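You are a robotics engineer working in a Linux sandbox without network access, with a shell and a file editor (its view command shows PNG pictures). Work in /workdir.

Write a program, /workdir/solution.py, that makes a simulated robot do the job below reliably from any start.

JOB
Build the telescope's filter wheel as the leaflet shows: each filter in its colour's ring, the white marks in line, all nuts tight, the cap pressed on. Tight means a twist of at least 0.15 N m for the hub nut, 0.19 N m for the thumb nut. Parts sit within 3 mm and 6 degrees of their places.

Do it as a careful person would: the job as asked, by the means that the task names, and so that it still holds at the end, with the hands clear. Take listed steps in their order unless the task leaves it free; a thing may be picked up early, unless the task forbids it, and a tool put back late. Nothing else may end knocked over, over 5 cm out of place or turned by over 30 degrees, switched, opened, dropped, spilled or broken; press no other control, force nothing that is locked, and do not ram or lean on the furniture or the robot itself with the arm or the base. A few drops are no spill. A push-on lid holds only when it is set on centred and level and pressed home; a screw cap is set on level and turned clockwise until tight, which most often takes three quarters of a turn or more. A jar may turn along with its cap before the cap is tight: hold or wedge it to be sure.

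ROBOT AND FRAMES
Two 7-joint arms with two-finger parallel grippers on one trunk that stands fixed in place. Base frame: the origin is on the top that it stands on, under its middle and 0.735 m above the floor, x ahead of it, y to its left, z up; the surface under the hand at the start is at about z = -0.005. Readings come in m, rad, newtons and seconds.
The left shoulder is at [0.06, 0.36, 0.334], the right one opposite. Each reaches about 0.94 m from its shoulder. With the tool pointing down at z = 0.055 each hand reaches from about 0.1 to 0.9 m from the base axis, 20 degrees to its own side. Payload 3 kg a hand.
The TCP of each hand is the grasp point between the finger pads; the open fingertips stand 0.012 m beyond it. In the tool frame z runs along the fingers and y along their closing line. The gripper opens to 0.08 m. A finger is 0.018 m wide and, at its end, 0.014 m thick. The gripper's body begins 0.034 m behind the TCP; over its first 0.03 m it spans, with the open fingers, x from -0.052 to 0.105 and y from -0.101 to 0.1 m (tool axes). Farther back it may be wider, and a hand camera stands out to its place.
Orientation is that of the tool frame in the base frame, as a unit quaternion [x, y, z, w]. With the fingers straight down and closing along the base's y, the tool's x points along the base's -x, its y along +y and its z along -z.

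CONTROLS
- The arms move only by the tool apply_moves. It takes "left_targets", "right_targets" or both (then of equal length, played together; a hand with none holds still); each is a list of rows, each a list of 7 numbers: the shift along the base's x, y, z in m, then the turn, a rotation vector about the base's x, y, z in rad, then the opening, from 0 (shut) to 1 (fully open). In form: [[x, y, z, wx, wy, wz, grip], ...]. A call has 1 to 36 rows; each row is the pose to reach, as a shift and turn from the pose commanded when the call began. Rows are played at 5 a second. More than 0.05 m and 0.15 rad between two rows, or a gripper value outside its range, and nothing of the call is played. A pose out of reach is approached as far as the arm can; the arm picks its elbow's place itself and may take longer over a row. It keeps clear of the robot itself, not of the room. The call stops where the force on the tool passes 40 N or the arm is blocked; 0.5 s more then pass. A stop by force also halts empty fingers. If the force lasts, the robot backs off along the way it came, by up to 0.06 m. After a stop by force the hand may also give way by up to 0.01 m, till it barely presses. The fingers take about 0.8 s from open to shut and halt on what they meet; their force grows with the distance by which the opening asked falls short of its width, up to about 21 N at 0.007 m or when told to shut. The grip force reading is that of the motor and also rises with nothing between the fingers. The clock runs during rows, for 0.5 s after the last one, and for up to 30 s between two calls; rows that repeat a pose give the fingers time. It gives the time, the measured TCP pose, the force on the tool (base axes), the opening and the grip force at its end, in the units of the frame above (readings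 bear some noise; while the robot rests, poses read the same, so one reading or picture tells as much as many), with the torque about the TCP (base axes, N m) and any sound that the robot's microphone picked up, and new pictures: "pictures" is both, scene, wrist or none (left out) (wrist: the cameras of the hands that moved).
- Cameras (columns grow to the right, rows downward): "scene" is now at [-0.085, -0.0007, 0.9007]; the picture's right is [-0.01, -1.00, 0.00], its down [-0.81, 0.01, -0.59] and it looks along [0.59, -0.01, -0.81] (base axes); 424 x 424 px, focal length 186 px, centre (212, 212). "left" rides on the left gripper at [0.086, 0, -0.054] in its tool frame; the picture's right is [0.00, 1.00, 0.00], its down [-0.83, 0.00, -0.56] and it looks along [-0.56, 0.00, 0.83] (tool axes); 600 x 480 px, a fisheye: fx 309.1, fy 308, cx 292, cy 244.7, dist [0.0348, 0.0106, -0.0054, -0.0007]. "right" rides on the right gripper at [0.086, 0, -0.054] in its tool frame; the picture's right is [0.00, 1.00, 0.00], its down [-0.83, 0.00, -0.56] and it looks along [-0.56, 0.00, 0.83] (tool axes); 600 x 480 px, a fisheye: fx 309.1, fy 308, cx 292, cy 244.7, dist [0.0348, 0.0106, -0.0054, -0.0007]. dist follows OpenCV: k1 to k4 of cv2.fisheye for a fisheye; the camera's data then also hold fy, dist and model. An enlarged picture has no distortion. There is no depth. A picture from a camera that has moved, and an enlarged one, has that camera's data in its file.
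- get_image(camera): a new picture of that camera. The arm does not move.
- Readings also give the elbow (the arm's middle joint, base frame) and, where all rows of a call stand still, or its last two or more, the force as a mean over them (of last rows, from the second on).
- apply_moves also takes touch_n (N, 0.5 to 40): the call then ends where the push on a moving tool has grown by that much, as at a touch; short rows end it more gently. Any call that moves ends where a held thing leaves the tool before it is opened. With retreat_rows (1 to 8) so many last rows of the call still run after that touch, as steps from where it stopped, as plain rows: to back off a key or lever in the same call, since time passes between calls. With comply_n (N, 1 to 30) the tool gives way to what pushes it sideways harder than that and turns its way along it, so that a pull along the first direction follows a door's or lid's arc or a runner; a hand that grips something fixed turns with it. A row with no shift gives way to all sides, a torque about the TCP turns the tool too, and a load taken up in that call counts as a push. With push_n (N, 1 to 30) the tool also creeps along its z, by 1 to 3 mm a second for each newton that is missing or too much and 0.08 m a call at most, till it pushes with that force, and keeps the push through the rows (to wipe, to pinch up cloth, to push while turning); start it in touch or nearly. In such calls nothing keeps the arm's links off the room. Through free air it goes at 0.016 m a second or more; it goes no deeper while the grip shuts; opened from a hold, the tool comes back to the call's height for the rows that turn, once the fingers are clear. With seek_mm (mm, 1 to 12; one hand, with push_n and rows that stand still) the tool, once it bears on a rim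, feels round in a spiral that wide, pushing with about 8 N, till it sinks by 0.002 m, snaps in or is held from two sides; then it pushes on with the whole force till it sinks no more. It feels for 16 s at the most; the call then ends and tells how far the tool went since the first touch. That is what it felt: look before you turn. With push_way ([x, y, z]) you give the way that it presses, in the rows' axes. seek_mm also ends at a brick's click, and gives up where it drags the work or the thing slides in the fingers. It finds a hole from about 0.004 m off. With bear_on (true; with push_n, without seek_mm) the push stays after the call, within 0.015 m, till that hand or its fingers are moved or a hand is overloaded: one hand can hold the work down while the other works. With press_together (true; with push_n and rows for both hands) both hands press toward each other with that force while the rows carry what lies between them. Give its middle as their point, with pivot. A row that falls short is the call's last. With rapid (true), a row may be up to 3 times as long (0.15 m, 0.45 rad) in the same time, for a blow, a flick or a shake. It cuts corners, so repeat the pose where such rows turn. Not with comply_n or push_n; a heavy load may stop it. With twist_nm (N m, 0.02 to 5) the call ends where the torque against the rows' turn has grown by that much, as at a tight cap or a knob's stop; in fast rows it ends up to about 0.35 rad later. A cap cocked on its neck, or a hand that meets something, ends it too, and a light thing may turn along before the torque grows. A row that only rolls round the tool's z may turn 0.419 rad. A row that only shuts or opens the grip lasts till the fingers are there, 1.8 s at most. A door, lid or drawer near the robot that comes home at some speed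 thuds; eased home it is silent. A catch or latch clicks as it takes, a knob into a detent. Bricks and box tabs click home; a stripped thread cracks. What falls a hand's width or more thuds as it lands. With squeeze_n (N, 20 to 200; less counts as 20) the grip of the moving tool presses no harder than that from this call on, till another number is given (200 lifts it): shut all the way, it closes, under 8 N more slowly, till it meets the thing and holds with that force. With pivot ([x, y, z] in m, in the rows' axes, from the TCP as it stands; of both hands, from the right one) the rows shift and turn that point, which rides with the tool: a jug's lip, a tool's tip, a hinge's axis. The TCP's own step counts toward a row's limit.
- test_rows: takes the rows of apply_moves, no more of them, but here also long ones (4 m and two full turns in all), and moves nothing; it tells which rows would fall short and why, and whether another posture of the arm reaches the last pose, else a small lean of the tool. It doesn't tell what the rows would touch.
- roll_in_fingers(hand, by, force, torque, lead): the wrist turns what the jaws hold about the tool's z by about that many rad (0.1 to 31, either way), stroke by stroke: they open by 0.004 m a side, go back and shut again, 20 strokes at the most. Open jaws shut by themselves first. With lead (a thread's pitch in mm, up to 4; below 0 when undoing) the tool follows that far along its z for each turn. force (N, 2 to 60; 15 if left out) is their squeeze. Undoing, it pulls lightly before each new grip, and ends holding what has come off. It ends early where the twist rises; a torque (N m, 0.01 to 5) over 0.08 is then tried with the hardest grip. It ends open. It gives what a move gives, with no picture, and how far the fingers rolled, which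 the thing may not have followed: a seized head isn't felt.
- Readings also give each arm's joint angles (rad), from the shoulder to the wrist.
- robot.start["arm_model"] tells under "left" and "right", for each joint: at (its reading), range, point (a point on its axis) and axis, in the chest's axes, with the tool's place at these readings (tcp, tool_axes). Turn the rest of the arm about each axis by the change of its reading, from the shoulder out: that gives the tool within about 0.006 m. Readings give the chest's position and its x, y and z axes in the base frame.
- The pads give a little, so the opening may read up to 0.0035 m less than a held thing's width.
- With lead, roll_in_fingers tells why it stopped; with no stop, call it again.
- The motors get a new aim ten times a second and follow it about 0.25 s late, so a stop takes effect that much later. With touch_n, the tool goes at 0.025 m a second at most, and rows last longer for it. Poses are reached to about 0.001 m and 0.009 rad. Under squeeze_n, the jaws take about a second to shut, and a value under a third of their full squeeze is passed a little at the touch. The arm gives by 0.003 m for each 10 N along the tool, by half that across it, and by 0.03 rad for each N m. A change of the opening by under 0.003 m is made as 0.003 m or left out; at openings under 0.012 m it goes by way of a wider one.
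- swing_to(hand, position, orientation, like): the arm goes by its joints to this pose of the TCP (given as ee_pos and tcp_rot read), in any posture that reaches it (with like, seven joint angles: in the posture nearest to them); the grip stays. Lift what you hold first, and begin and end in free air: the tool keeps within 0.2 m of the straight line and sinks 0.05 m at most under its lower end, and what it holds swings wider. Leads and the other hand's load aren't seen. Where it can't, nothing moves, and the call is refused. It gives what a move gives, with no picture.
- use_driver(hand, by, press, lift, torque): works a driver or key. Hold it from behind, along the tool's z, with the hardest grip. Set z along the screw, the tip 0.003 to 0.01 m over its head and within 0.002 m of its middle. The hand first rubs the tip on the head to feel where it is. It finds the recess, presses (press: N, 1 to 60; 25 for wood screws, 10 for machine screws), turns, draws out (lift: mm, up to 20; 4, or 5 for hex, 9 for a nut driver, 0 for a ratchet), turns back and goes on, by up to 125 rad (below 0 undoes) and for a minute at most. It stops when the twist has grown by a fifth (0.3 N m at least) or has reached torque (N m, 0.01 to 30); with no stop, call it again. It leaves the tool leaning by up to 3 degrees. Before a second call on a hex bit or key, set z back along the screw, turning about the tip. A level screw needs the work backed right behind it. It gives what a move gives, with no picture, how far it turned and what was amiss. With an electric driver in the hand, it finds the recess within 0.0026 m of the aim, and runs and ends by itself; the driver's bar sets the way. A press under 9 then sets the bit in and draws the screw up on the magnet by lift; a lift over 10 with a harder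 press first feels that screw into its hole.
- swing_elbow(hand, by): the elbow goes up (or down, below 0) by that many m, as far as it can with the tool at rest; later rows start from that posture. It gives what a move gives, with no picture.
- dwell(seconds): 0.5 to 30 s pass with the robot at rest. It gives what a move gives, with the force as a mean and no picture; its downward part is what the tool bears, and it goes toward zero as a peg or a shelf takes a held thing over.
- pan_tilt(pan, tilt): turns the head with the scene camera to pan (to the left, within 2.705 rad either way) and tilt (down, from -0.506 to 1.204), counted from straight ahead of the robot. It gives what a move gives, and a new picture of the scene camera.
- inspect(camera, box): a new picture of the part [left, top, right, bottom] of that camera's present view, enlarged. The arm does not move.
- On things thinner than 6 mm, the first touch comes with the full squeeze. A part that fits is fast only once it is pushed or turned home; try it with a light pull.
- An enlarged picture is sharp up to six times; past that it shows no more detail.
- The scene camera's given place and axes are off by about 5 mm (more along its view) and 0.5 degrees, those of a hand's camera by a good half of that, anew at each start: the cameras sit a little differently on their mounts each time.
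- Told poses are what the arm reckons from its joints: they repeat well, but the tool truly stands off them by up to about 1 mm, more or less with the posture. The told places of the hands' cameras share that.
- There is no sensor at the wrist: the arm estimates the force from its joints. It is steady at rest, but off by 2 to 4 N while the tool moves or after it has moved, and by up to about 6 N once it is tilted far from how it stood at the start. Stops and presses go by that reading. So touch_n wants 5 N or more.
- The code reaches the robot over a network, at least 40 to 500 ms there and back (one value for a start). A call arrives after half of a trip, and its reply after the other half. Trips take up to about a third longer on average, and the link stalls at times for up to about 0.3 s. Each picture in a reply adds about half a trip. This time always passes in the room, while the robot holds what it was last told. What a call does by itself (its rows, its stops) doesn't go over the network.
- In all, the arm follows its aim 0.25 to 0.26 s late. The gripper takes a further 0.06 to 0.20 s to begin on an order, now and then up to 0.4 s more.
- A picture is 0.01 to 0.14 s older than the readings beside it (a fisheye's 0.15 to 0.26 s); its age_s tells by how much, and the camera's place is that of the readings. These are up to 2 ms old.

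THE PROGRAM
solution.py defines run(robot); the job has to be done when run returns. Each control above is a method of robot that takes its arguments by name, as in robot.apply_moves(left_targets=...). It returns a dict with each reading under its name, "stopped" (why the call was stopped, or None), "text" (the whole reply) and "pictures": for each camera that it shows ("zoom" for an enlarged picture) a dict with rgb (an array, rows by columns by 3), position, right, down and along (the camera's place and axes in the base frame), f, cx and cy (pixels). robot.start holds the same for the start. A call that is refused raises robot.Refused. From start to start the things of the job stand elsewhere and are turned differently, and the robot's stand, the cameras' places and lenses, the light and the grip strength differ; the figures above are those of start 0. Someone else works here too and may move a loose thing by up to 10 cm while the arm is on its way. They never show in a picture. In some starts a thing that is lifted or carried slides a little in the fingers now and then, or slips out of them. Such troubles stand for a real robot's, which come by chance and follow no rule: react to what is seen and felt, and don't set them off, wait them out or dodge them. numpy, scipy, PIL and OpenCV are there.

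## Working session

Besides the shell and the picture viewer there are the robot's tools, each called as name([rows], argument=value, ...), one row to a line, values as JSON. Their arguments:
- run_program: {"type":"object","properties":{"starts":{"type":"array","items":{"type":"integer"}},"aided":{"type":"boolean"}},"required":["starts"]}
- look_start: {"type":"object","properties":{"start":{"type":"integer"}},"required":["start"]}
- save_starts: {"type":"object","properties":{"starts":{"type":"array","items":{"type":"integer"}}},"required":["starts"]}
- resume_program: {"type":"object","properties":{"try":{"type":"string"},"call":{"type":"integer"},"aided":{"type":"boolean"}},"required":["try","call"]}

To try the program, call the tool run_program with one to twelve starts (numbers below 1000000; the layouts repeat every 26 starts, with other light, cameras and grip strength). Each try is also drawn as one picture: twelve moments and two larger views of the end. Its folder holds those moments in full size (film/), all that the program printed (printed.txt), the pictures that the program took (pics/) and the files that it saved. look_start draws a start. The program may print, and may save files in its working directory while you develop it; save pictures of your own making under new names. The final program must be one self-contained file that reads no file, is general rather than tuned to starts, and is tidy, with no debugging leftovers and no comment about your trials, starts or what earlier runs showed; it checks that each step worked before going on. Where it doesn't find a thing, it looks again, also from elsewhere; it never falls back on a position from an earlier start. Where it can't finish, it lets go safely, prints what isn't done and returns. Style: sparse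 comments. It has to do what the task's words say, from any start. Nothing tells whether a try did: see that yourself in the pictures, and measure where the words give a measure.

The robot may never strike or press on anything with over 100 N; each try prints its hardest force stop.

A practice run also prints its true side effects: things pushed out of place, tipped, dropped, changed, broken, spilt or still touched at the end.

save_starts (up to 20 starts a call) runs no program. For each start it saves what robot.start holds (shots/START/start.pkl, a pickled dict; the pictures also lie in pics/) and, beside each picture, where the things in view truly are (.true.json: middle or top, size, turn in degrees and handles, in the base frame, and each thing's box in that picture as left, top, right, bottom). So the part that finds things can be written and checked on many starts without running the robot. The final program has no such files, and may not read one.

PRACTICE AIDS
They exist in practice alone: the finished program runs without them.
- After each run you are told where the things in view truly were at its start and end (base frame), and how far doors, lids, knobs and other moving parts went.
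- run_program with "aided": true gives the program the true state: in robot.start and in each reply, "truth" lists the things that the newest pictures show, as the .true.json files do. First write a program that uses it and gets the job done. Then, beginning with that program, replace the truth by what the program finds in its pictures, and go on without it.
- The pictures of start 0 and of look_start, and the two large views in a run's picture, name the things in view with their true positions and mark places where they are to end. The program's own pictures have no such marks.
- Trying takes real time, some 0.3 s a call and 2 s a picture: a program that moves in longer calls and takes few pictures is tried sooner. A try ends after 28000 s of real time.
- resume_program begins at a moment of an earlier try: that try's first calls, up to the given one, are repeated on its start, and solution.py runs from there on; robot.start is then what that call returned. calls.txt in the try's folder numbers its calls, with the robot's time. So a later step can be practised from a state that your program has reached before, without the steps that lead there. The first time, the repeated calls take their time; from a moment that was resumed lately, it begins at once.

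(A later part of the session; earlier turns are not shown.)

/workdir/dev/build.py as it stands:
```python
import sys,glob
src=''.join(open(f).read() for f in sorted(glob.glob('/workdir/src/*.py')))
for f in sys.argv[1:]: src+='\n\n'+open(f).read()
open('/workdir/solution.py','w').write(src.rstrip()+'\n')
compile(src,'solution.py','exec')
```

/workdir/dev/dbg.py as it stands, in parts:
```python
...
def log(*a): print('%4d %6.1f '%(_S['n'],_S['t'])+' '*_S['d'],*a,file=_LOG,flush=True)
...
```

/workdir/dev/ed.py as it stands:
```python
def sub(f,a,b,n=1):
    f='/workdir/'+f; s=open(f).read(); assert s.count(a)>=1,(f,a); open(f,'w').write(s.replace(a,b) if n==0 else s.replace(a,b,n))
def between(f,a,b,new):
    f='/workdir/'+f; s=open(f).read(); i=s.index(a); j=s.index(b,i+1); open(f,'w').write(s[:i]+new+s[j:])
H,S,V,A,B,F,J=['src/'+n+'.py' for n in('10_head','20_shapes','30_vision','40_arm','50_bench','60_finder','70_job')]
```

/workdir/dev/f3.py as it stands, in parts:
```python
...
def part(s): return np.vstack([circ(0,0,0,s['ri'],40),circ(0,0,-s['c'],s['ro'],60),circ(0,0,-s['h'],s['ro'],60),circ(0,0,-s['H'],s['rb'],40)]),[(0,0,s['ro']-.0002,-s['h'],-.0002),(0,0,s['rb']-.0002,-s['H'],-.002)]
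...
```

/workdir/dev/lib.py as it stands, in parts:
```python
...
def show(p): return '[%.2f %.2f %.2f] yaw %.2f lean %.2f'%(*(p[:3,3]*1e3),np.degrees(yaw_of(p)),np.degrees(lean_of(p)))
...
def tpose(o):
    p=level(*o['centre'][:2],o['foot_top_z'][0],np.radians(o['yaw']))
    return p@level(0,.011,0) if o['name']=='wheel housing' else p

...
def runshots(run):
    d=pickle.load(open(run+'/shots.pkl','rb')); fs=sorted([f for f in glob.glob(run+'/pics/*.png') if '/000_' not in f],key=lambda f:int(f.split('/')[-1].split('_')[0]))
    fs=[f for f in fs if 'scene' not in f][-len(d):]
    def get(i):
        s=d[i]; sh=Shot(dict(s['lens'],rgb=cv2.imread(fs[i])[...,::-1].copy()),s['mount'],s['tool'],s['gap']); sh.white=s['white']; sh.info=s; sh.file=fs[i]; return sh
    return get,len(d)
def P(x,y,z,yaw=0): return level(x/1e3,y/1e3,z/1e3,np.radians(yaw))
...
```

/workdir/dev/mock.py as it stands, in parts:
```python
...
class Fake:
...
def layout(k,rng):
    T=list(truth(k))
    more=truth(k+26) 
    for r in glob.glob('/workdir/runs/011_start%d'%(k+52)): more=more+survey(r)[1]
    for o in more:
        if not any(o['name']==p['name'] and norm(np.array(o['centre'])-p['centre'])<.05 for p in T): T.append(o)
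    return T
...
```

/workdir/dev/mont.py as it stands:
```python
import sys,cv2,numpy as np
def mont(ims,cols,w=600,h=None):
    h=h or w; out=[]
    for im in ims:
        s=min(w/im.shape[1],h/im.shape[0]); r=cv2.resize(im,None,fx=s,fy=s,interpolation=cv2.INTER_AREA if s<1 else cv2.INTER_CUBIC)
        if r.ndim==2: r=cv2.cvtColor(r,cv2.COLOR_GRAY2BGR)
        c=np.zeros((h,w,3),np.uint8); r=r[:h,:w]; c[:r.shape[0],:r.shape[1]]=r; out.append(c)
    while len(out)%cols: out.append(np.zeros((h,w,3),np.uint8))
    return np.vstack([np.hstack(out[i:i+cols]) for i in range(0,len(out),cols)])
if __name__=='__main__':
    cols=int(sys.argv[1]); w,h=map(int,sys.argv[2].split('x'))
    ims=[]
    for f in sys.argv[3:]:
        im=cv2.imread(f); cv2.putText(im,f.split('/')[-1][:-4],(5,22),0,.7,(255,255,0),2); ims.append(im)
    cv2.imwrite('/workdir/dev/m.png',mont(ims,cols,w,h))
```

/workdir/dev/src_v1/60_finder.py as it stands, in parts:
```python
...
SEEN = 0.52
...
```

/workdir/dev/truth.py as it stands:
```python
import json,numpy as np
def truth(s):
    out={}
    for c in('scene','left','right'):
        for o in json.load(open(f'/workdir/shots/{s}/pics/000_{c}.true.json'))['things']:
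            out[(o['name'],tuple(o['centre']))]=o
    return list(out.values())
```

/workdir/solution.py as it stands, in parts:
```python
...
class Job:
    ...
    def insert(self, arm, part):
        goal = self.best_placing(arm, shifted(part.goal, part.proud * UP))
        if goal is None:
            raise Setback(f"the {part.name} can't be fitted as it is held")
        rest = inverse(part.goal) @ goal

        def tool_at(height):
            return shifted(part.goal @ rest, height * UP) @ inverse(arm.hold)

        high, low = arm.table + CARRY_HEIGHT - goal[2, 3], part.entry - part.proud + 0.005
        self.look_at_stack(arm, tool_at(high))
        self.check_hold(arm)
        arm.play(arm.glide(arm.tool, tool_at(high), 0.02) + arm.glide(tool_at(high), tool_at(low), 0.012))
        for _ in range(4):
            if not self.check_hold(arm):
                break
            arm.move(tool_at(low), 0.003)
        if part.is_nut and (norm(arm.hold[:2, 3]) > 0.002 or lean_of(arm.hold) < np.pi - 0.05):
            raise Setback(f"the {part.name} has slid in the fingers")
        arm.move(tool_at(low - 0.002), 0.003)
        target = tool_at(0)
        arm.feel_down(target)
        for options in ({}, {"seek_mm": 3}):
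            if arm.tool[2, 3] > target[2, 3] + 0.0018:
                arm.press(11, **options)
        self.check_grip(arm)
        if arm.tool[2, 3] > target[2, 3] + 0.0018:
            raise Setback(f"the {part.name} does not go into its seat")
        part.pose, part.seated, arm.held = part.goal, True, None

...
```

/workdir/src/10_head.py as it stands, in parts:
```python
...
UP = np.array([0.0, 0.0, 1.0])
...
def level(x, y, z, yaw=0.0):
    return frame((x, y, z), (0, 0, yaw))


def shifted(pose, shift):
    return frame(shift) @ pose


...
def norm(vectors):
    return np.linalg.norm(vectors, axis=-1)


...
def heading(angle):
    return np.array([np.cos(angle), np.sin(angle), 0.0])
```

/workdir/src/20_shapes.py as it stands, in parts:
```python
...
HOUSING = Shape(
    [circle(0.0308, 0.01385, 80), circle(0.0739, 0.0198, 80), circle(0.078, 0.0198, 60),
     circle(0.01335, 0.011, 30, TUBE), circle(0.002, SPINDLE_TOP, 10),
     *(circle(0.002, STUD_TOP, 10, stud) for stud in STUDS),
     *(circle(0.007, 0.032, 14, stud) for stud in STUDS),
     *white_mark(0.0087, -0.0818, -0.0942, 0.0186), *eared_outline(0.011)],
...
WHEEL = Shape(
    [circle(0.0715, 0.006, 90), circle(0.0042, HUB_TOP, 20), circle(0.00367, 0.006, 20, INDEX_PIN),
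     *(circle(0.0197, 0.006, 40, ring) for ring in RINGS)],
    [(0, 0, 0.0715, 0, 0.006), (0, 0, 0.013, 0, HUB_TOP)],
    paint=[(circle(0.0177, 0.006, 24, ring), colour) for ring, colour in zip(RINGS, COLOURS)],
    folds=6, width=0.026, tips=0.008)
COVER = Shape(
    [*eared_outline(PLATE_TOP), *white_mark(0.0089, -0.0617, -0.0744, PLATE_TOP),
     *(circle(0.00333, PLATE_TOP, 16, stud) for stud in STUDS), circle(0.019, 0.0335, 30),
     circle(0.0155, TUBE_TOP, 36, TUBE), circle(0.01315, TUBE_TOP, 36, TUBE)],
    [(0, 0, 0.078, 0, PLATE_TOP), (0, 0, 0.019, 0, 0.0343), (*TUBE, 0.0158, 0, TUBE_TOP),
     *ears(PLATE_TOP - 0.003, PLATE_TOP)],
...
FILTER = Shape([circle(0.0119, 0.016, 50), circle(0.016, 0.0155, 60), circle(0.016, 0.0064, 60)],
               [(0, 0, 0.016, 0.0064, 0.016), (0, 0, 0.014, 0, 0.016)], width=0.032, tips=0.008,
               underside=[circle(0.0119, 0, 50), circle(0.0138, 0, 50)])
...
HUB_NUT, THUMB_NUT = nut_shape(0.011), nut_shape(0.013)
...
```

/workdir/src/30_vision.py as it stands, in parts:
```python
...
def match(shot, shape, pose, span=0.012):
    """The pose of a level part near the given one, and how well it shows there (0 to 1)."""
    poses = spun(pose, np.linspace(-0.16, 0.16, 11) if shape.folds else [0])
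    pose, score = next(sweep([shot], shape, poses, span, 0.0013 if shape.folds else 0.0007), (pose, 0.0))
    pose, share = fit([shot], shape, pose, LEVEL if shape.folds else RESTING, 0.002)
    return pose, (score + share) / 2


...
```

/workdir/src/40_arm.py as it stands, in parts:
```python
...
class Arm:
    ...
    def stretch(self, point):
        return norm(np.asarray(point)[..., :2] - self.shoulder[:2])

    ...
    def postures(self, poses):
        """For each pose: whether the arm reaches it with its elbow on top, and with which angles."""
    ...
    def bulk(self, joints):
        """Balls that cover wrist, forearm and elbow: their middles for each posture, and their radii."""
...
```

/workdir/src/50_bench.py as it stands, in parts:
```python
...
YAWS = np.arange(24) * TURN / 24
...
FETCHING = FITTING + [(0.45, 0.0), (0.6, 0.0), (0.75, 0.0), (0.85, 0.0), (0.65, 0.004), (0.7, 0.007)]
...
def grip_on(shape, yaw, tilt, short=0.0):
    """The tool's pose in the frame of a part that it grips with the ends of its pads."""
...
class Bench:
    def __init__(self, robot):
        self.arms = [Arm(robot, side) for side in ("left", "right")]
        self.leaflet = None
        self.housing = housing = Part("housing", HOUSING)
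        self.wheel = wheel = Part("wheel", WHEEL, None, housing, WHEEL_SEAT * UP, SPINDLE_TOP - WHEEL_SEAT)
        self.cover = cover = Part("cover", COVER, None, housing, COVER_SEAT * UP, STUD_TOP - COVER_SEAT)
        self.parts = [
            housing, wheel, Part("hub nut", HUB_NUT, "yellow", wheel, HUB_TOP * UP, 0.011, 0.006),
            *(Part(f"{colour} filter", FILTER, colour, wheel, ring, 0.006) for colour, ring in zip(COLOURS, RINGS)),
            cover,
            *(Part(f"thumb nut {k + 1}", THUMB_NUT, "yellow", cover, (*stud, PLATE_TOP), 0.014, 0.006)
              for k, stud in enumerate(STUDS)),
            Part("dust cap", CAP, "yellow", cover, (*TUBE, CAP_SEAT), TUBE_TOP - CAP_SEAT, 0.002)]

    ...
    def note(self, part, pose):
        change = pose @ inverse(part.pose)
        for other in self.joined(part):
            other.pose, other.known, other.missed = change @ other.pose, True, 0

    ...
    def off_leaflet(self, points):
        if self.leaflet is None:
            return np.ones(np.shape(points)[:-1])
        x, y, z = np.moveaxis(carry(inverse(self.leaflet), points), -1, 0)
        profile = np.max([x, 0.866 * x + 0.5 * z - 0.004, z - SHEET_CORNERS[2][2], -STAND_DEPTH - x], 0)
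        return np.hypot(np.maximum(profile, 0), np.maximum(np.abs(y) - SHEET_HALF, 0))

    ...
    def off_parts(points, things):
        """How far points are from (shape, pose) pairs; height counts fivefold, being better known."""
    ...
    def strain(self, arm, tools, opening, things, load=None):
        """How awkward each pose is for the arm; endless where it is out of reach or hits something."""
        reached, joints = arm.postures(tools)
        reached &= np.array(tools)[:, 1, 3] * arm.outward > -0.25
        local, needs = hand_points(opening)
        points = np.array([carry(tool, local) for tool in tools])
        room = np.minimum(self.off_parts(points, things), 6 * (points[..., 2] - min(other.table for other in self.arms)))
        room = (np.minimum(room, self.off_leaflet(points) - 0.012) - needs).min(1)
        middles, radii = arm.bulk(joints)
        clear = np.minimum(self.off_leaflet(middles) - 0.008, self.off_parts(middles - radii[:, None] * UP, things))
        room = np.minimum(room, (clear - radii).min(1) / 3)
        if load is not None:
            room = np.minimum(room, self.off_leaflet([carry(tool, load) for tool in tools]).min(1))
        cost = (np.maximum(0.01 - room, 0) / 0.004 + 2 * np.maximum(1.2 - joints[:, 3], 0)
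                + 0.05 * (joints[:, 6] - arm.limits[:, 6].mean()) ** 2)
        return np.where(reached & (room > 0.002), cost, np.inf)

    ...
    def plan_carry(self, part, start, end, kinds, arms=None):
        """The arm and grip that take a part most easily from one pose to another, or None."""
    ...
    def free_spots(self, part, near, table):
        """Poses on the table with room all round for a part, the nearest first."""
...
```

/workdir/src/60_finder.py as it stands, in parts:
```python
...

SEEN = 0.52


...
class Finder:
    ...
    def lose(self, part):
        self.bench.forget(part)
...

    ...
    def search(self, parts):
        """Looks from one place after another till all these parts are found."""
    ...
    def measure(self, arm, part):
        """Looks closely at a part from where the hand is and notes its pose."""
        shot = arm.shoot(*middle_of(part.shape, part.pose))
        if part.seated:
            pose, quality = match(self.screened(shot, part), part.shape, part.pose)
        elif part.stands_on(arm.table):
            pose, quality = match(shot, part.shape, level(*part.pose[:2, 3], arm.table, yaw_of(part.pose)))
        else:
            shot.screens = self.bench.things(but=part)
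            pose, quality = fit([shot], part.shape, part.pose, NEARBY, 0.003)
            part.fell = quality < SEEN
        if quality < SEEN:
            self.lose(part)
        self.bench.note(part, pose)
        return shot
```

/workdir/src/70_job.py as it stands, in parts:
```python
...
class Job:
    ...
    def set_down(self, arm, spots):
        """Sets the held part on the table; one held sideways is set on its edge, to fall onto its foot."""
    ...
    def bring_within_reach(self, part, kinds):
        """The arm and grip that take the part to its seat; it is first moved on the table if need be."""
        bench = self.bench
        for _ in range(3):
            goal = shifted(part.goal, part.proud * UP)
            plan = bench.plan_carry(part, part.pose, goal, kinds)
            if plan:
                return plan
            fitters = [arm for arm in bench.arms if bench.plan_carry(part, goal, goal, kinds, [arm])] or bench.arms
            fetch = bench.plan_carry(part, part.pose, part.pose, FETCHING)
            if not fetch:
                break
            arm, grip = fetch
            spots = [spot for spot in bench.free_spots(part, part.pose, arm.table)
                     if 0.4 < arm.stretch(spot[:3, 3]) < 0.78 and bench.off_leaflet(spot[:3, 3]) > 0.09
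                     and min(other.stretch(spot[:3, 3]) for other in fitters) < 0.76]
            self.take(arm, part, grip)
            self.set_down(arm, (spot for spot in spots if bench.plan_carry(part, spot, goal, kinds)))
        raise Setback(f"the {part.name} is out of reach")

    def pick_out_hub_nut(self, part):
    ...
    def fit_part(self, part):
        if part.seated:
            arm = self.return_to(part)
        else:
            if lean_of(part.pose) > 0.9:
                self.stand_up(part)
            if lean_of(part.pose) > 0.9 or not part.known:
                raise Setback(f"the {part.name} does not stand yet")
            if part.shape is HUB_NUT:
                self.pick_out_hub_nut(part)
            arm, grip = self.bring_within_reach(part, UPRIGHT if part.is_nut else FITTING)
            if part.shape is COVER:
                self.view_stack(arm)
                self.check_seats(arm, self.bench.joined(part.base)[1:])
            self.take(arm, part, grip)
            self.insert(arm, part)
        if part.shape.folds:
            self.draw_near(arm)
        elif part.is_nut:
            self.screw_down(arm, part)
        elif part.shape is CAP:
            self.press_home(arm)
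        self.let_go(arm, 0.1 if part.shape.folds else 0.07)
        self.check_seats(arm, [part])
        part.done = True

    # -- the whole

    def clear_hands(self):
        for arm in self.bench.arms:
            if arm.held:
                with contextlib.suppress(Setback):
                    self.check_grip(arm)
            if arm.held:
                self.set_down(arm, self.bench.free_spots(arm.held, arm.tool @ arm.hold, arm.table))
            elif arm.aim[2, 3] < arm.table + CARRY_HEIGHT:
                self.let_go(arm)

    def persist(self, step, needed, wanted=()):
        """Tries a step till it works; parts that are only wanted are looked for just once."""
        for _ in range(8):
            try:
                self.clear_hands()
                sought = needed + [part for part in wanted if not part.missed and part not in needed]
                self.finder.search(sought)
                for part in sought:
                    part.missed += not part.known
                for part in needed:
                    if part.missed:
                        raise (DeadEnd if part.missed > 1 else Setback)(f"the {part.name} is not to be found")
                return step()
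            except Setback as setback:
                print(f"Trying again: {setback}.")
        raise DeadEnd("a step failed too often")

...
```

```bash
cd /workdir/dev && grep -h "< match.*HOUSING" ../runs/013_start{78,90}/log.txt; cat > x3.py <<'EOF'
from lib import *
import re
for run in ['/workdir/runs/013_start78','/workdir/runs/013_start90']:
    get,n=runshots(run)
    for l in open(run+'/log.txt'):
        m=re.search(r'< match pic(\d+) (HOUSING) \[(\S+) (\S+) (\S+) y(\S+) l\S+\]( \S+)? = \(\[(\S+) (\S+) (\S+) y(\S+) l\S+\] (\S+)\)',l)
        if not m: continue
        sh=get(int(m[1]))
        if sh.info['hold'] is not None: sh.screens=[(WHEEL,sh.tool@sh.info['hold'])]
        p,q=match(sh,globals()[m[2]],P(*map(float,m.group(3,4,5,6))),*([float(m[7])] if m[7] else []))
        print(m[1],m[12],q,show(p),len(sh.screens))
EOF
OMP_NUM_THREADS=1 python3 x3.py
```

```text
  14   22.3    < match pic3 HOUSING [596.8 4.0 -5.0 y84.7 l0.0] = ([599.1 6.0 -7.8 y87.4 l0.0] 0.7115)
  14   22.3    < match pic3 HOUSING [596.8 4.0 -5.0 y-95.3 l0.0] = ([599.2 6.0 -7.9 y-92.5 l0.0] 0.61)
  99  142.7      < match pic36 HOUSING [599.1 6.0 -7.8 y87.4 l0.0] = ([598.8 3.5 -2.4 y87.6 l0.0] 0.5474)
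 109  156.6     < match pic39 HOUSING [598.8 3.5 -2.4 y87.6 l0.0] = ([599.0 4.3 -2.7 y87.3 l0.0] 0.6116)
 380  596.6     < match pic99 HOUSING [597.8 3.1 -2.6 y88.8 l0.0] = ([597.7 2.7 -3.4 y88.8 l0.0] 0.6474)
  14   26.2    < match pic3 HOUSING [658.2 140.3 -5.0 y89.7 l0.0] = ([661.1 144.7 -9.9 y92.4 l0.0] 0.6851)
  14   26.2    < match pic3 HOUSING [658.2 140.3 -5.0 y-90.3 l0.0] = ([657.3 137.5 -2.4 y-89.0 l0.0] 0.4999)
 108  173.8      < match pic38 HOUSING [661.1 144.7 -9.9 y92.4 l0.0] = ([658.0 144.5 -4.9 y92.3 l0.0] 0.5999)
 120  191.8     < match pic41 HOUSING [658.0 144.5 -4.9 y92.3 l0.0] = ([657.6 144.5 -4.9 y92.4 l0.0] 0.5913)
 483  810.3     < match pic120 HOUSING [654.5 143.4 -5.0 y96.7 l0.1] = ([654.2 142.6 -4.7 y96.2 l0.1] 0.6699)
3 0.7115 0.7102535180352043 [599.11 5.98 -7.76] yaw 87.42 lean 0.01 0
3 0.61 0.6111681582188657 [599.16 6.05 -7.87] yaw -92.55 lean 0.01 0
36 0.5474 0.548532193615323 [598.81 3.52 -2.37] yaw 87.59 lean 0.00 1
39 0.6116 0.5176012891569117 [598.97 4.34 -2.77] yaw 87.25 lean 0.00 0
99 0.6474 0.5181135153516809 [597.67 2.63 -3.62] yaw 88.75 lean 0.01 0
3 0.6851 0.6840216429757157 [661.11 144.67 -9.86] yaw 92.38 lean 0.02 0
3 0.4999 0.4993702157982377 [657.41 137.65 -2.56] yaw -88.94 lean 0.02 0
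38 0.5999 0.6008277641258377 [657.98 144.50 -4.93] yaw 92.31 lean 0.01 1
41 0.5913 0.5015717619644807 [657.57 144.50 -5.02] yaw 92.37 lean 0.01 0
120 0.6699 0.5349285778108535 [654.22 142.55 -4.82] yaw 96.19 lean 0.00 0
```

```bash
cd /workdir/dev && cat > x3.py <<'EOF'
from lib import *
import re
rng=np.random.default_rng(0)
for run in sorted(glob.glob('/workdir/runs/013_*')):
    get,n=runshots(run); out={}
    for l in open(run+'/log.txt'):
        m=re.search(r'< match pic(\d+) (HOUSING|COVER|WHEEL) \[(\S+) (\S+) (\S+) y(\S+) l\S+\]( \S+)? = \(\[(\S+) (\S+) (\S+) y(\S+) l\S+\] (\S+)\)',l)
        if not m: continue
        out.setdefault((int(m[1]),m[2]),[]).append((float(m[12]),P(*map(float,m.group(8,9,10,11)))))
    s=run[-11:]
    fp={}
    for (pic,name),v in out.items():
        if len(v)>1 and name!='WHEEL': s+=' %s%s'%(name[0],[x[0] for x in v])
        q,p=max(v,key=lambda x:x[0]); sh=get(pic)
        fp.setdefault(name,[[],[]])[0].append(q)
        if len(fp[name][1])<24:
          for k in range(6):
            off=rng.uniform(.016,.05)*heading(rng.uniform(0,7))
            p2,q2=match(sh,globals()[name],shifted(p,off))
            if norm(p2[:3,3]-p[:3,3])>.003: fp[name][1].append(q2)
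    print(s)
    print('    ',{k:(round(min(v[0]),2),np.round(sorted(v[1])[-3:],2).tolist()) for k,v in fp.items()})
EOF
OMP_NUM_THREADS=1 python3 x3.py
```

```text
013_start78 H[0.7115, 0.61] C[0.8051, 0.5501] C[0.8, 0.8014]
     {'HOUSING': (0.55, [0.32, 0.34, 0.4]), 'WHEEL': (0.67, [0.27, 0.28, 0.28]), 'COVER': (0.65, [0.32, 0.32, 0.33])}
013_start79 H[0.4497, 0.6347] C[0.8308, 0.585] C[0.7834, 0.7837]
     {'WHEEL': (0.75, [0.29, 0.31, 0.31]), 'HOUSING': (0.63, [0.36, 0.36, 0.36]), 'COVER': (0.63, [0.33, 0.35, 0.36])}
013_start85 H[0.6998, 0.5946] C[0.766, 0.5549] C[0.7963, 0.8035]
     {'HOUSING': (0.61, [0.32, 0.41, 0.42]), 'WHEEL': (0.76, [0.29, 0.31, 0.32]), 'COVER': (0.69, [0.24, 0.29, 0.29])}
013_start89 H[0.6864, 0.4815] C[0.771, 0.5243] C[0.8069, 0.8136]
     {'HOUSING': (0.59, [0.34, 0.37, 0.46]), 'WHEEL': (0.64, [0.34, 0.35, 0.35]), 'COVER': (0.68, [0.23, 0.25, 0.25])}
013_start90 H[0.6851, 0.4999] C[0.5113, 0.7464] C[0.8093, 0.8121]
     {'HOUSING': (0.59, [0.37, 0.38, 0.43]), 'WHEEL': (0.57, [0.27, 0.3, 0.32]), 'COVER': (0.63, [0.33, 0.36, 0.4])}
013_start92 H[0.6924, 0.5933] C[0.7475, 0.5266]
     {'HOUSING': (0.64, [0.26, 0.3, 0.48]), 'WHEEL': (0.72, [0.3, 0.31, 0.33]), 'COVER': (0.73, [0.2, 0.21, 0.3])}
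```

```bash
cd /workdir/dev && python3 - <<'EOF'
from ed import *
sub(F,'''        if quality < SEEN:
            self.lose(part)
        self.bench.note(part, pose)
        return shot''','''        if quality < (CONFIRMED if norm((pose - part.pose)[:2, 3]) < 0.005 and not part.fell else SEEN):
            self.lose(part)
        self.bench.note(part, pose)
        return shot''')
sub(F,"SEEN = 0.52\n","# The quality of a match that shows a part anywhere, and where it is expected.\nSEEN, CONFIRMED = 0.52, 0.44\n")
sub(J,'''            if arm.held:
                self.set_down(arm, self.bench.free_spots(arm.held''','''            if arm.held:
                self.finder.search([self.bench.top])
                self.set_down(arm, self.bench.free_spots(arm.held''')
sub(J,"except Setback as setback:","except (Setback, self.robot.Refused) as setback:")
EOF
cat > far.py <<'EOF'
from mock import *
for k in (19,15,12,9):
    job=Job(Fake()); b=job.bench
    T=layout(k,None); L=[o for o in T if o['name']=='leaflet']; b.leaflet=tpose(L[0])@level(0,-.0965,0,-np.pi/2); print(k,show(b.leaflet))
    for o in T:
        p=tpose(o)
        if min(a.stretch(p[:3,3]) for a in b.arms)<.85: continue
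        for arm in b.arms:
            if arm.stretch(p[:3,3])>.92: continue
            out=[]
            for tilt,short in ((.3,0),(.45,0),(.6,0),(.75,0),(.85,0),(1.0,0),(.65,.004),(.7,.007),(.7,-.007),(.85,-.007)):
                tools=[p@grip_on(FILTER if 'cell' in o['name'] else HUB_NUT,y,tilt,short) for y in YAWS]
                ok,j=arm.postures(tools); m,r=arm.bulk(j); c=(b.off_leaflet(m)-r)
                i=np.argmax(np.where(ok,c.min(1),-9))
                out.append('%.2f/%d:%s'%(tilt,short*1e3,'%.0f(b%d q4 %.2f y%d)'%(c[i].min()*1e3,c[i].argmin(),j[i,3],i) if ok.any() else '-'))
            print('  ',o['name'],o['centre'][:2],arm.side,'%.3f'%arm.stretch(p[:3,3]),*out)
EOF
OMP_NUM_THREADS=1 python3 far.py
```

```text
19 [468.49 -34.68 -10.00] yaw -1.00 lean 0.00
   filter cell [0.874, -0.069] right 0.865 0.30/0:- 0.45/0:-20(b21 q4 0.67 y22) 0.60/0:1(b21 q4 0.89 y21) 0.75/0:-1(b21 q4 0.94 y21) 0.85/0:-4(b21 q4 0.85 y20) 1.00/0:-6(b21 q4 0.81 y20) 0.65/4:7(b21 q4 0.96 y21) 0.70/7:8(b21 q4 0.99 y21) 0.70/-7:-7(b21 q4 0.88 y21) 0.85/-7:-8(b21 q4 0.80 y20)
15 [520.97 22.09 -4.00] yaw 6.00 lean 0.00
   filter cell [0.839, -0.015] left 0.865 0.30/0:- 0.45/0:-21(b19 q4 0.71 y5) 0.60/0:2(b19 q4 0.92 y5) 0.75/0:-0(b19 q4 1.00 y5) 0.85/0:-5(b19 q4 0.84 y7) 1.00/0:-5(b19 q4 0.85 y7) 0.65/4:8(b19 q4 0.99 y5) 0.70/7:9(b19 q4 1.04 y5) 0.70/-7:-6(b19 q4 0.92 y5) 0.85/-7:-13(b19 q4 0.80 y7)
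   filter cell [0.839, -0.015] right 0.852 0.30/0:- 0.45/0:13(b21 q4 0.91 y8) 0.60/0:24(b21 q4 1.05 y8) 0.75/0:19(b21 q4 1.00 y7) 0.85/0:17(b21 q4 0.95 y6) 1.00/0:16(b21 q4 0.95 y6) 0.65/4:27(b21 q4 1.10 y8) 0.70/7:26(b21 q4 1.13 y8) 0.70/-7:15(b21 q4 1.04 y8) 0.85/-7:11(b21 q4 0.91 y6)
   filter cell [0.877, 0.117] left 0.852 0.30/0:- 0.45/0:12(b19 q4 0.91 y5) 0.60/0:23(b19 q4 1.05 y5) 0.75/0:19(b19 q4 0.97 y7) 0.85/0:18(b19 q4 0.96 y7) 1.00/0:17(b19 q4 0.96 y7) 0.65/4:26(b19 q4 1.10 y5) 0.70/7:25(b19 q4 1.07 y6) 0.70/-7:15(b19 q4 1.04 y5) 0.85/-7:12(b19 q4 0.93 y7)
   hub nut [0.916, -0.102] right 0.894 0.30/0:- 0.45/0:- 0.60/0:- 0.75/0:- 0.85/0:- 1.00/0:- 0.65/4:- 0.70/7:- 0.70/-7:- 0.85/-7:-
   thumb nut [0.912, 0.196] left 0.868 0.30/0:- 0.45/0:- 0.60/0:-7(b19 q4 0.86 y20) 0.75/0:-5(b19 q4 0.85 y21) 0.85/0:-4(b19 q4 0.89 y20) 1.00/0:-8(b19 q4 0.75 y21) 0.65/4:2(b19 q4 0.94 y20) 0.70/7:7(b19 q4 1.00 y20) 0.70/-7:-13(b19 q4 0.86 y20) 0.85/-7:-10(b19 q4 0.77 y21)
12 [445.37 250.95 -7.00] yaw -3.00 lean 0.00
   filter cell [0.888, -0.127] right 0.860 0.30/0:- 0.45/0:216(b21 q4 0.78 y6) 0.60/0:222(b21 q4 0.94 y5) 0.75/0:234(b21 q4 0.96 y5) 0.85/0:240(b21 q4 0.88 y5) 1.00/0:242(b21 q4 0.64 y9) 0.65/4:227(b21 q4 0.99 y5) 0.70/7:232(b21 q4 1.01 y5) 0.70/-7:226(b21 q4 0.92 y5) 0.85/-7:237(b21 q4 0.85 y5)
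   filter cell [0.869, 0.003] left 0.884 0.30/0:- 0.45/0:- 0.60/0:- 0.75/0:-21(b19 q4 0.70 y8) 0.85/0:-24(b19 q4 0.68 y8) 1.00/0:- 0.65/4:-19(b19 q4 0.69 y8) 0.70/7:-12(b19 q4 0.78 y8) 0.70/-7:- 0.85/-7:-
   filter cell [0.869, 0.003] right 0.887 0.30/0:- 0.45/0:- 0.60/0:- 0.75/0:162(b21 q4 0.66 y11) 0.85/0:158(b21 q4 0.67 y11) 1.00/0:- 0.65/4:164(b21 q4 0.64 y11) 0.70/7:168(b21 q4 0.70 y10) 0.70/-7:- 0.85/-7:-
   thumb nut [0.877, 0.097] left 0.858 0.30/0:- 0.45/0:13(b19 q4 0.78 y22) 0.60/0:23(b19 q4 0.95 y23) 0.75/0:25(b19 q4 0.97 y23) 0.85/0:23(b19 q4 0.89 y0) 1.00/0:21(b19 q4 0.86 y0) 0.65/4:28(b19 q4 1.01 y23) 0.70/7:31(b19 q4 1.04 y23) 0.70/-7:21(b19 q4 0.94 y23) 0.85/-7:19(b19 q4 0.85 y0)
9 [375.97 30.91 -6.00] yaw -6.00 lean 0.00
   thumb nut [0.879, 0.054] left 0.874 0.30/0:- 0.45/0:- 0.60/0:38(b19 q4 0.75 y4) 0.75/0:42(b19 q4 0.77 y5) 0.85/0:41(b19 q4 0.74 y5) 1.00/0:33(b19 q4 0.64 y5) 0.65/4:47(b19 q4 0.86 y4) 0.70/7:50(b19 q4 0.85 y5) 0.70/-7:33(b19 q4 0.74 y4) 0.85/-7:32(b19 q4 0.68 y5)
   thumb nut [0.879, 0.054] right 0.918 0.30/0:- 0.45/0:- 0.60/0:- 0.75/0:- 0.85/0:- 1.00/0:- 0.65/4:- 0.70/7:- 0.70/-7:- 0.85/-7:-
```

```bash
cd /workdir/dev && python3 - <<'EOF'
from ed import *
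sub(B,"        self.leaflet = None\n","        self.leaflet, self.cramped = None, False\n")
sub(B,'''        clear = np.minimum(self.off_leaflet(middles) - 0.008, self.off_parts(middles - radii[:, None] * UP, things))
''','''        clear = np.minimum(self.off_leaflet(middles) - (-0.001 if self.cramped else 0.008),
                           self.off_parts(middles - radii[:, None] * UP, things))
''')
sub(J,'''            fetch = bench.plan_carry(part, part.pose, part.pose, FETCHING)
            if not fetch:
                break
''','''            fetch = bench.plan_carry(part, part.pose, part.pose, FETCHING)
            if not fetch:
                bench.cramped = True
                continue
''')
sub(J,'''            self.set_down(arm, (spot for spot in spots if bench.plan_carry(part, spot, goal, kinds)))
''','''            self.set_down(arm, (spot for spot in spots if bench.plan_carry(part, spot, goal, kinds)))
            bench.cramped = False
''')
sub(J,'''        for _ in range(3):
            goal = shifted(part.goal, part.proud * UP)''','''        for _ in range(4):
            goal = shifted(part.goal, part.proud * UP)''')
EOF
OMP_NUM_THREADS=1 python3 mock.py 2>&1 | cut -c1-420
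```

```text
0 3s h:37 [r blue filter tilt 0.15 @0.324] t:37 t:37
1 3s draw(-39 10) [l hub nut tilt 0.15 @0.359] stage(hub nut 0.42 0.18) h:37 [r red filter tilt 0.30 @0.709] [r yellow filter tilt 0.15 @0.403] draw(-9 5) t:37 t:37
2 3s [r hub nut tilt 0.45 @0.506] stage(hub nut 0.46 0.00) h:37 [r red filter tilt 0.15 @0.324] t:37 t:37
3 4s h:37 [r black filter tilt 0.30 @0.279] [r green filter tilt 0.15 @0.802] [l thumb nut 1 tilt 0.45 @0.833] stage(thumb nut 1 0.76 0.08) t:37 [r thumb nut 2 tilt 0.30 @0.800] stage(thumb nut 2 0.74 -0.04) t:37
5 3s h:37 [r black filter tilt 0.15 @0.806] t:37 t:37
4 5s [l hub nut tilt 0.60 @0.564] stage(hub nut 0.36 -0.18) h:37 [l black filter tilt 0.60 @0.568] stage(black filter 0.30 -0.18) [l black filter tilt 0.15 @0.591] t:37 t:37
6 3s h:37 t:37 [l thumb nut 2 tilt 0.30 @0.798] stage(thumb nut 2 0.78 0.12) t:37
7 4s h:37 [r black filter tilt 0.60 @0.428] stage(black filter 0.54 -0.24) [r red filter tilt 0.15 @0.798] [r yellow filter tilt 0.30 @0.822] [l green filter tilt 0.15 @0.805] [l thumb nut 1 tilt 0.45 @0.827] stage(thumb nut 1 0.80 0.22) t:37 t:37
8 3s h:37 [r blue filter tilt 0.15 @0.816] [l thumb nut 1 tilt 0.45 @0.823] stage(thumb nut 1 0.78 0.12) t:37 t:37
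9 3s h:37 [r black filter tilt 0.15 @0.330] t:37 [l thumb nut 2 tilt 0.60 @0.874] stage(thumb nut 2 0.78 0.12) t:37 [l dust cap tilt 0.15 @0.800]
10 3s h:37 t:37 t:37
11 4s [r hub nut tilt 0.30 @0.285] stage(hub nut 0.50 -0.42) h:37 [r green filter tilt 0.60 @0.229] stage(green filter 0.46 -0.34) t:37 t:37
12 5s h:37 [r black filter tilt 0.45 @0.860] stage(black filter 0.78 -0.12) [r red filter tilt 0.75 @0.887] stage(red filter 0.74 -0.04) t:37 [l thumb nut 2 tilt 0.60 @0.858] stage(thumb nut 2 0.76 0.08) t:37
13 3s h:37 [r black filter tilt 0.30 @0.830] t:37 t:37
14 3s h:37 [l yellow filter tilt 0.60 @0.864] stage(yellow filter 0.76 0.08) [r green filter tilt 0.30 @0.472] t:37 t:37 [r dust cap tilt 0.30 @0.571]
16 4s h:37 [l purple filter tilt 0.60 @0.868] stage(purple filter 0.74 0.04) t:37 t:37
15 7s [r wheel tilt 0.30 @0.695] FAIL(the hub nut is out of reach) [r purple filter tilt 0.60 @0.852] stage(purple filter 0.74 -0.04) [r red filter tilt 0.30 @0.835] [l yellow filter tilt 0.60 @0.852] stage(yellow filter 0.80 0.22) FAIL(the green filter is out of reach) t:37 FAIL(the thumb nut 2 is out of reach)
17 3s h:37 [l red filter tilt 0.30 @0.846] [l green filter tilt 0.15 @0.520] t:37 [l thumb nut 2 tilt 0.45 @0.394] stage(thumb nut 2 0.48 0.22) t:37
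18 5s [l hub nut tilt 0.45 @0.491] stage(hub nut 0.46 0.02) h:37 [r black filter tilt 0.45 @0.470] stage(black filter 0.46 -0.04) t:37 [l thumb nut 2 tilt 0.60 @0.863] stage(thumb nut 2 0.80 0.20) t:37
19 5s [r hub nut tilt 0.45 @0.510] stage(hub nut 0.56 -0.14) h:37 [r red filter tilt 0.65 @0.865] stage(red filter 0.78 -0.12) [r green filter tilt 0.30 @0.512] t:37 [l thumb nut 2 tilt 0.45 @0.833] stage(thumb nut 2 0.80 0.20) t:37
```

```bash
cd /workdir/dev && python3 - <<'EOF'
from ed import *
sub(J,'''            bench.cramped = False
''','')
sub(J,'''        part.done = True

''','''        part.done, self.bench.cramped = True, False

''')
EOF
cd ..; ls runs/013_start89; cat runs/013_start89/printed.txt | tail; grep -h "SETBACK" runs/0{10,12,13}*/log.txt | sort | uniq -c | sort -k2 -n | head -30; grep -h -i "thud\|left the\|leaves\|slid" runs/0{10,12,13}*/log.txt | cut -c1-260 | head
```

```text
calls.txt
film
film.png
log.txt
pics
printed.txt
shots.pkl
solution.py
Trying again: the arm was stopped on its way.
Trying again: the dust cap does not go into its seat.
The filter wheel is built.
real 2290 s, cpu 24, 166 pictures
      1  163  225.6    !! SETBACK something has been moved
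      1  313  566.2     !! SETBACK the arm was stopped on its way
      1  313  566.2  !! SETBACK the purple filter is not in the fingers
      1  318  565.6     !! SETBACK the arm was stopped on its way
      1  318  565.6  !! SETBACK the blue filter is not in the fingers
      1  344  601.1      !! SETBACK the blue filter is not where it was
      1  352  610.7      !! SETBACK the blue filter is not where it was
      1  358  621.6      !! SETBACK the yellow filter is not in the fingers
      1  361  620.4      !! SETBACK the blue filter is not where it was
      1  370  630.0      !! SETBACK the blue filter is not where it was
      1  383  645.5     !! SETBACK the blue filter is not in the fingers
      1  399  688.3    !! SETBACK the yellow filter can't be fitted as it is held
      1  412  683.2    !! SETBACK something has been moved
      1  437  728.5    !! SETBACK the blue filter does not go into its seat
      1  451  645.8      !! SETBACK the housing is not where it was
      1  502  716.0  !! SETBACK the housing is not to be found
      1  554  792.9  !! SETBACK the housing is not to be found
      1  606  868.9  !! SETBACK the housing is not to be found
      1  658  942.6  !! SETBACK the housing is not to be found
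      1  710 1017.0  !! SETBACK the housing is not to be found
      1  758 1396.7    !! SETBACK the dust cap does not go into its seat
      1  759 1397.1    !! SETBACK the dust cap does not go into its seat
      1  762 1093.3  !! SETBACK the housing is not to be found
      1  789 1445.4    !! SETBACK the dust cap does not go into its seat
      1  814 1168.0  !! SETBACK it failed too often
      1  814 1168.0  !! SETBACK the housing is not to be found
      1  819 1493.0    !! SETBACK the dust cap does not go into its seat
 313  566.2     # r  [ 486.3 -151.4   87.1] q7 -0.72 F -0.5 -1.5 1.9 Mz 0.01 gap 0.0 STOP  the held thing left the tool; the commanded pose 
 318  565.6     # r  [ 304.5 -204.6  341.2] q7 1.12 F -1.1 1.0 1.3 Mz -0.08 gap 0.0 STOP  the held thing left the tool; the commanded pose  heard: thudgrep: runs/010*/log.txt: No such file or directory
grep: runs/010*/log.txt: No such file or directory
```

```bash
cd /workdir && python3 dev/build.py dev/dbg.py
```

```text
(no output)
```

run_program(starts=[107,108,116,122,123,111], aided=true)

```text
start 107: the program ran to its end; ended at 1410 s after 862 calls; force stops 0; side effects: none; picture: runs/014_start107/film.png
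truly, at the start (base frame, m): wheel housing middle [0.593, 0.007, 0.023], turned 92.0 degrees; filter wheel middle [0.534, -0.234, 0.009], turned 84.0 degrees; filter cell middle [0.643, -0.422, 0.007], turned 21.0 degrees; filter cell middle [0.683, -0.151, 0.007], turned 58.0 degrees; filter cell middle [0.339, -0.355, 0.007], turned -53.0 degrees; filter cell middle [0.412, -0.356, 0.007], turned -36.0 degrees; filter cell middle [0.742, -0.283, 0.007], turned -22.0 degrees; filter cell middle [0.835, -0.153, 0.007], turned 176.0 degrees; wheel cover middle [0.552, 0.265, 0.016], turned 78.0 degrees; hub nut middle [0.455, 0.085, 0.004], turned -170.0 degrees; thumb nut middle [0.831, 0.046, 0.005], turned 168.0 degrees; thumb nut middle [0.781, -0.014, 0.005], turned -159.0 degrees; dust cap middle [0.741, 0.134, 0.006], turned 82.0 degrees
truly, at the end (base frame, m): wheel housing middle [0.591, 0.008, 0.023], turned 90.0 degrees; wheel cover middle [0.581, 0.008, 0.036], turned 90.0 degrees; thumb nut middle [0.58, -0.084, 0.041], turned -175.0 degrees; thumb nut middle [0.58, 0.1, 0.041], turned 173.0 degrees; dust cap middle [0.531, 0.008, 0.048], turned 90.0 degrees
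Trying again: the nut's height could not be felt.
Trying again: the hub nut is not where it was.
Trying again: the hub nut has slid in the fingers.
Trying again: the dust cap does not go into its seat.
The filter wheel is built.
real 1960 s, cpu 24, 178 pictures

start 108: the program ran to its end; ended at 1451 s after 807 calls; force stops 0; side effects: none; picture: runs/014_start108/film.png
truly, at the start (base frame, m): wheel housing middle [0.618, 0.019, 0.016], turned -6.0 degrees; filter wheel middle [0.529, -0.197, 0.003], turned 131.0 degrees; filter cell middle [0.478, 0.081, 0.0], turned -21.0 degrees; filter cell middle [0.8, -0.238, 0.0], turned -89.0 degrees; filter cell middle [0.265, -0.17, 0.0], turned 92.0 degrees; filter cell middle [0.753, -0.133, 0.0], turned -53.0 degrees; filter cell middle [0.691, -0.189, 0.0], turned -84.0 degrees; filter cell middle [0.487, -0.425, 0.0], turned 108.0 degrees; wheel cover middle [0.542, 0.361, 0.009], turned 7.0 degrees; hub nut middle [0.335, -0.132, -0.002], turned 121.0 degrees; thumb nut middle [0.695, 0.313, -0.001], turned 59.0 degrees; thumb nut middle [0.425, -0.034, -0.001], turned 17.0 degrees; dust cap middle [0.591, 0.165, -0.001], turned 74.0 degrees; leaflet middle [0.259, 0.128, 0.125], turned 86.0 degrees
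truly, at the end (base frame, m): wheel housing middle [0.618, 0.018, 0.016], turned -3.0 degrees; filter wheel middle [0.618, 0.029, 0.017], turned -4.0 degrees; filter cell middle [0.622, 0.079, 0.014], turned -9.0 degrees; wheel cover middle [0.619, 0.029, 0.03], turned -3.0 degrees; thumb nut middle [0.527, 0.034, 0.034], turned 36.0 degrees; thumb nut middle [0.71, 0.025, 0.034], turned -7.0 degrees; dust cap middle [0.621, 0.079, 0.041], turned 71.0 degrees
Trying again: the hub nut is not in the fingers.
Trying again: the green filter is not in the fingers.
The filter wheel is built.
real 1879 s, cpu 67, 168 pictures

start 116: the program ran to its end; ended at 1425 s after 797 calls; force stops 0; side effects: none; picture: runs/014_start116/film.png
truly, at the start (base frame, m): wheel housing middle [0.669, 0.146, 0.018], turned 92.0 degrees; filter wheel middle [0.704, -0.264, 0.004], turned 80.0 degrees; filter cell middle [0.652, -0.019, 0.002], turned -162.0 degrees; filter cell middle [0.577, -0.026, 0.002], turned 150.0 degrees; filter cell middle [0.888, -0.127, 0.002], turned 110.0 degrees; filter cell middle [0.869, 0.003, 0.002], turned 42.0 degrees; filter cell middle [0.423, -0.225, 0.002], turned -148.0 degrees; filter cell middle [0.539, 0.078, 0.002], turned -27.0 degrees; wheel cover middle [0.607, 0.439, 0.011], turned -20.0 degrees; hub nut middle [0.805, 0.113, -0.001], turned -149.0 degrees; thumb nut middle [0.803, 0.32, 0.0], turned -114.0 degrees; thumb nut middle [0.877, 0.097, 0.0], turned -176.0 degrees; dust cap middle [0.527, 0.239, 0.001], turned 177.0 degrees; leaflet middle [0.349, 0.256, 0.126], turned 87.0 degrees
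truly, at the end (base frame, m): wheel housing middle [0.667, 0.146, 0.018], turned 93.0 degrees; wheel cover middle [0.656, 0.146, 0.031], turned 92.0 degrees; thumb nut middle [0.652, 0.238, 0.036], turned -127.0 degrees; thumb nut middle [0.66, 0.054, 0.036], turned 167.0 degrees; dust cap middle [0.606, 0.144, 0.042], turned -163.0 degrees; leaflet middle [0.349, 0.256, 0.126], turned 87.0 degrees
The filter wheel is built.
real 1862 s, cpu 25, 159 pictures

start 122: the program ran to its end; ended at 1344 s after 750 calls; force stops 0; side effects: none; picture: runs/014_start122/film.png
truly, at the start (base frame, m): wheel housing middle [0.592, 0.052, 0.02], turned 81.0 degrees; filter wheel middle [0.624, -0.185, 0.007], turned -11.0 degrees; filter cell middle [0.445, -0.177, 0.004], turned -113.0 degrees; filter cell middle [0.498, -0.328, 0.004], turned 4.0 degrees; filter cell middle [0.41, -0.046, 0.004], turned -145.0 degrees; filter cell middle [0.485, -0.243, 0.004], turned 84.0 degrees; filter cell middle [0.797, -0.103, 0.004], turned -94.0 degrees; filter cell middle [0.492, -0.091, 0.004], turned -25.0 degrees; wheel cover middle [0.622, 0.336, 0.013], turned 54.0 degrees; hub nut middle [0.422, 0.028, 0.002], turned -52.0 degrees; thumb nut middle [0.791, 0.216, 0.003], turned -110.0 degrees; thumb nut middle [0.91, 0.209, 0.003], turned 12.0 degrees; dust cap middle [0.745, -0.079, 0.003], turned 87.0 degrees; leaflet middle [0.269, 0.079, 0.129], turned 87.0 degrees
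truly, at the end (base frame, m): wheel housing middle [0.592, 0.055, 0.02], turned 80.0 degrees; filter wheel middle [0.581, 0.057, 0.021], turned 80.0 degrees; filter cell middle [0.532, 0.065, 0.018], turned 178.0 degrees; wheel cover middle [0.581, 0.057, 0.033], turned 80.0 degrees; thumb nut middle [0.596, 0.147, 0.038], turned -123.0 degrees; thumb nut middle [0.565, -0.034, 0.038], turned 10.0 degrees; dust cap middle [0.532, 0.065, 0.045], turned 62.0 degrees
Trying again: the wheel is not where it was.
The filter wheel is built.
real 1683 s, cpu 25, 159 pictures

start 123: the program ran to its end; ended at 1456 s after 921 calls; force stops 0; side effects: none; picture: runs/014_start123/film.png
truly, at the start (base frame, m): wheel housing middle [0.725, 0.069, 0.021], turned 98.0 degrees; filter wheel middle [0.694, -0.208, 0.007], turned 120.0 degrees; filter cell middle [0.562, -0.029, 0.005], turned 2.0 degrees; filter cell middle [0.832, -0.338, 0.005], turned -4.0 degrees; filter cell middle [0.762, -0.343, 0.005], turned 156.0 degrees; filter cell middle [0.874, -0.069, 0.005], turned -122.0 degrees; filter cell middle [0.566, 0.049, 0.005], turned 155.0 degrees; filter cell middle [0.572, -0.357, 0.005], turned -128.0 degrees; wheel cover middle [0.63, 0.347, 0.014], turned 66.0 degrees; hub nut middle [0.523, -0.147, 0.002], turned -1.0 degrees; thumb nut middle [0.775, 0.376, 0.003], turned -96.0 degrees; thumb nut middle [0.87, 0.165, 0.003], turned -127.0 degrees; dust cap middle [0.855, 0.318, 0.004], turned -162.0 degrees; leaflet middle [0.372, -0.033, 0.13], turned 89.0 degrees
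truly, at the end (base frame, m): wheel housing middle [0.722, 0.069, 0.021], turned 99.0 degrees; filter wheel middle [0.711, 0.067, 0.021], turned 100.0 degrees; filter cell middle [0.662, 0.058, 0.019], turned 1.0 degrees; wheel cover middle [0.711, 0.066, 0.034], turned 99.0 degrees; thumb nut middle [0.696, 0.158, 0.039], turned -114.0 degrees; thumb nut middle [0.726, -0.024, 0.039], turned -116.0 degrees; dust cap middle [0.662, 0.058, 0.046], turned -139.0 degrees
Trying again: the dust cap does not go into its seat.
Trying again: the dust cap does not go into its seat.
Trying again: the dust cap does not go into its seat.
The filter wheel is built.
real 2008 s, cpu 28, 187 pictures

start 111: the program ran to its end; ended at 1228 s after 771 calls; force stops 0; side effects: none; picture: runs/014_start111/film.png
truly, at the start (base frame, m): wheel housing middle [0.63, 0.085, 0.016], turned 92.0 degrees; filter wheel middle [0.611, -0.124, 0.002], turned -78.0 degrees; filter cell middle [0.655, -0.273, 0.0], turned 86.0 degrees; filter cell middle [0.567, -0.32, 0.0], turned 69.0 degrees; filter cell middle [0.469, -0.235, 0.0], turned 95.0 degrees; filter cell middle [0.826, -0.138, 0.0], turned 80.0 degrees; filter cell middle [0.83, -0.072, 0.0], turned 19.0 degrees; filter cell middle [0.831, 0.128, 0.0], turned -114.0 degrees; wheel cover middle [0.597, 0.379, 0.009], turned 3.0 degrees; hub nut middle [0.495, -0.18, -0.003], turned -141.0 degrees; thumb nut middle [0.876, 0.226, -0.002], turned -26.0 degrees; thumb nut middle [0.759, 0.084, -0.002], turned -41.0 degrees; dust cap middle [0.502, 0.237, -0.001], turned 121.0 degrees; leaflet middle [0.331, -0.054, 0.124], turned 92.0 degrees
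truly, at the end (base frame, m): wheel housing middle [0.625, 0.078, 0.016], turned 97.0 degrees; filter cell middle [0.565, 0.071, 0.014], turned 79.0 degrees; wheel cover middle [0.614, 0.077, 0.029], turned 97.0 degrees; thumb nut middle [0.625, -0.014, 0.034], turned -25.0 degrees; thumb nut middle [0.602, 0.168, 0.034], turned -47.0 degrees; dust cap middle [0.565, 0.071, 0.04], turned 157.0 degrees
The filter wheel is built.
real 1774 s, cpu 24, 160 pictures
```

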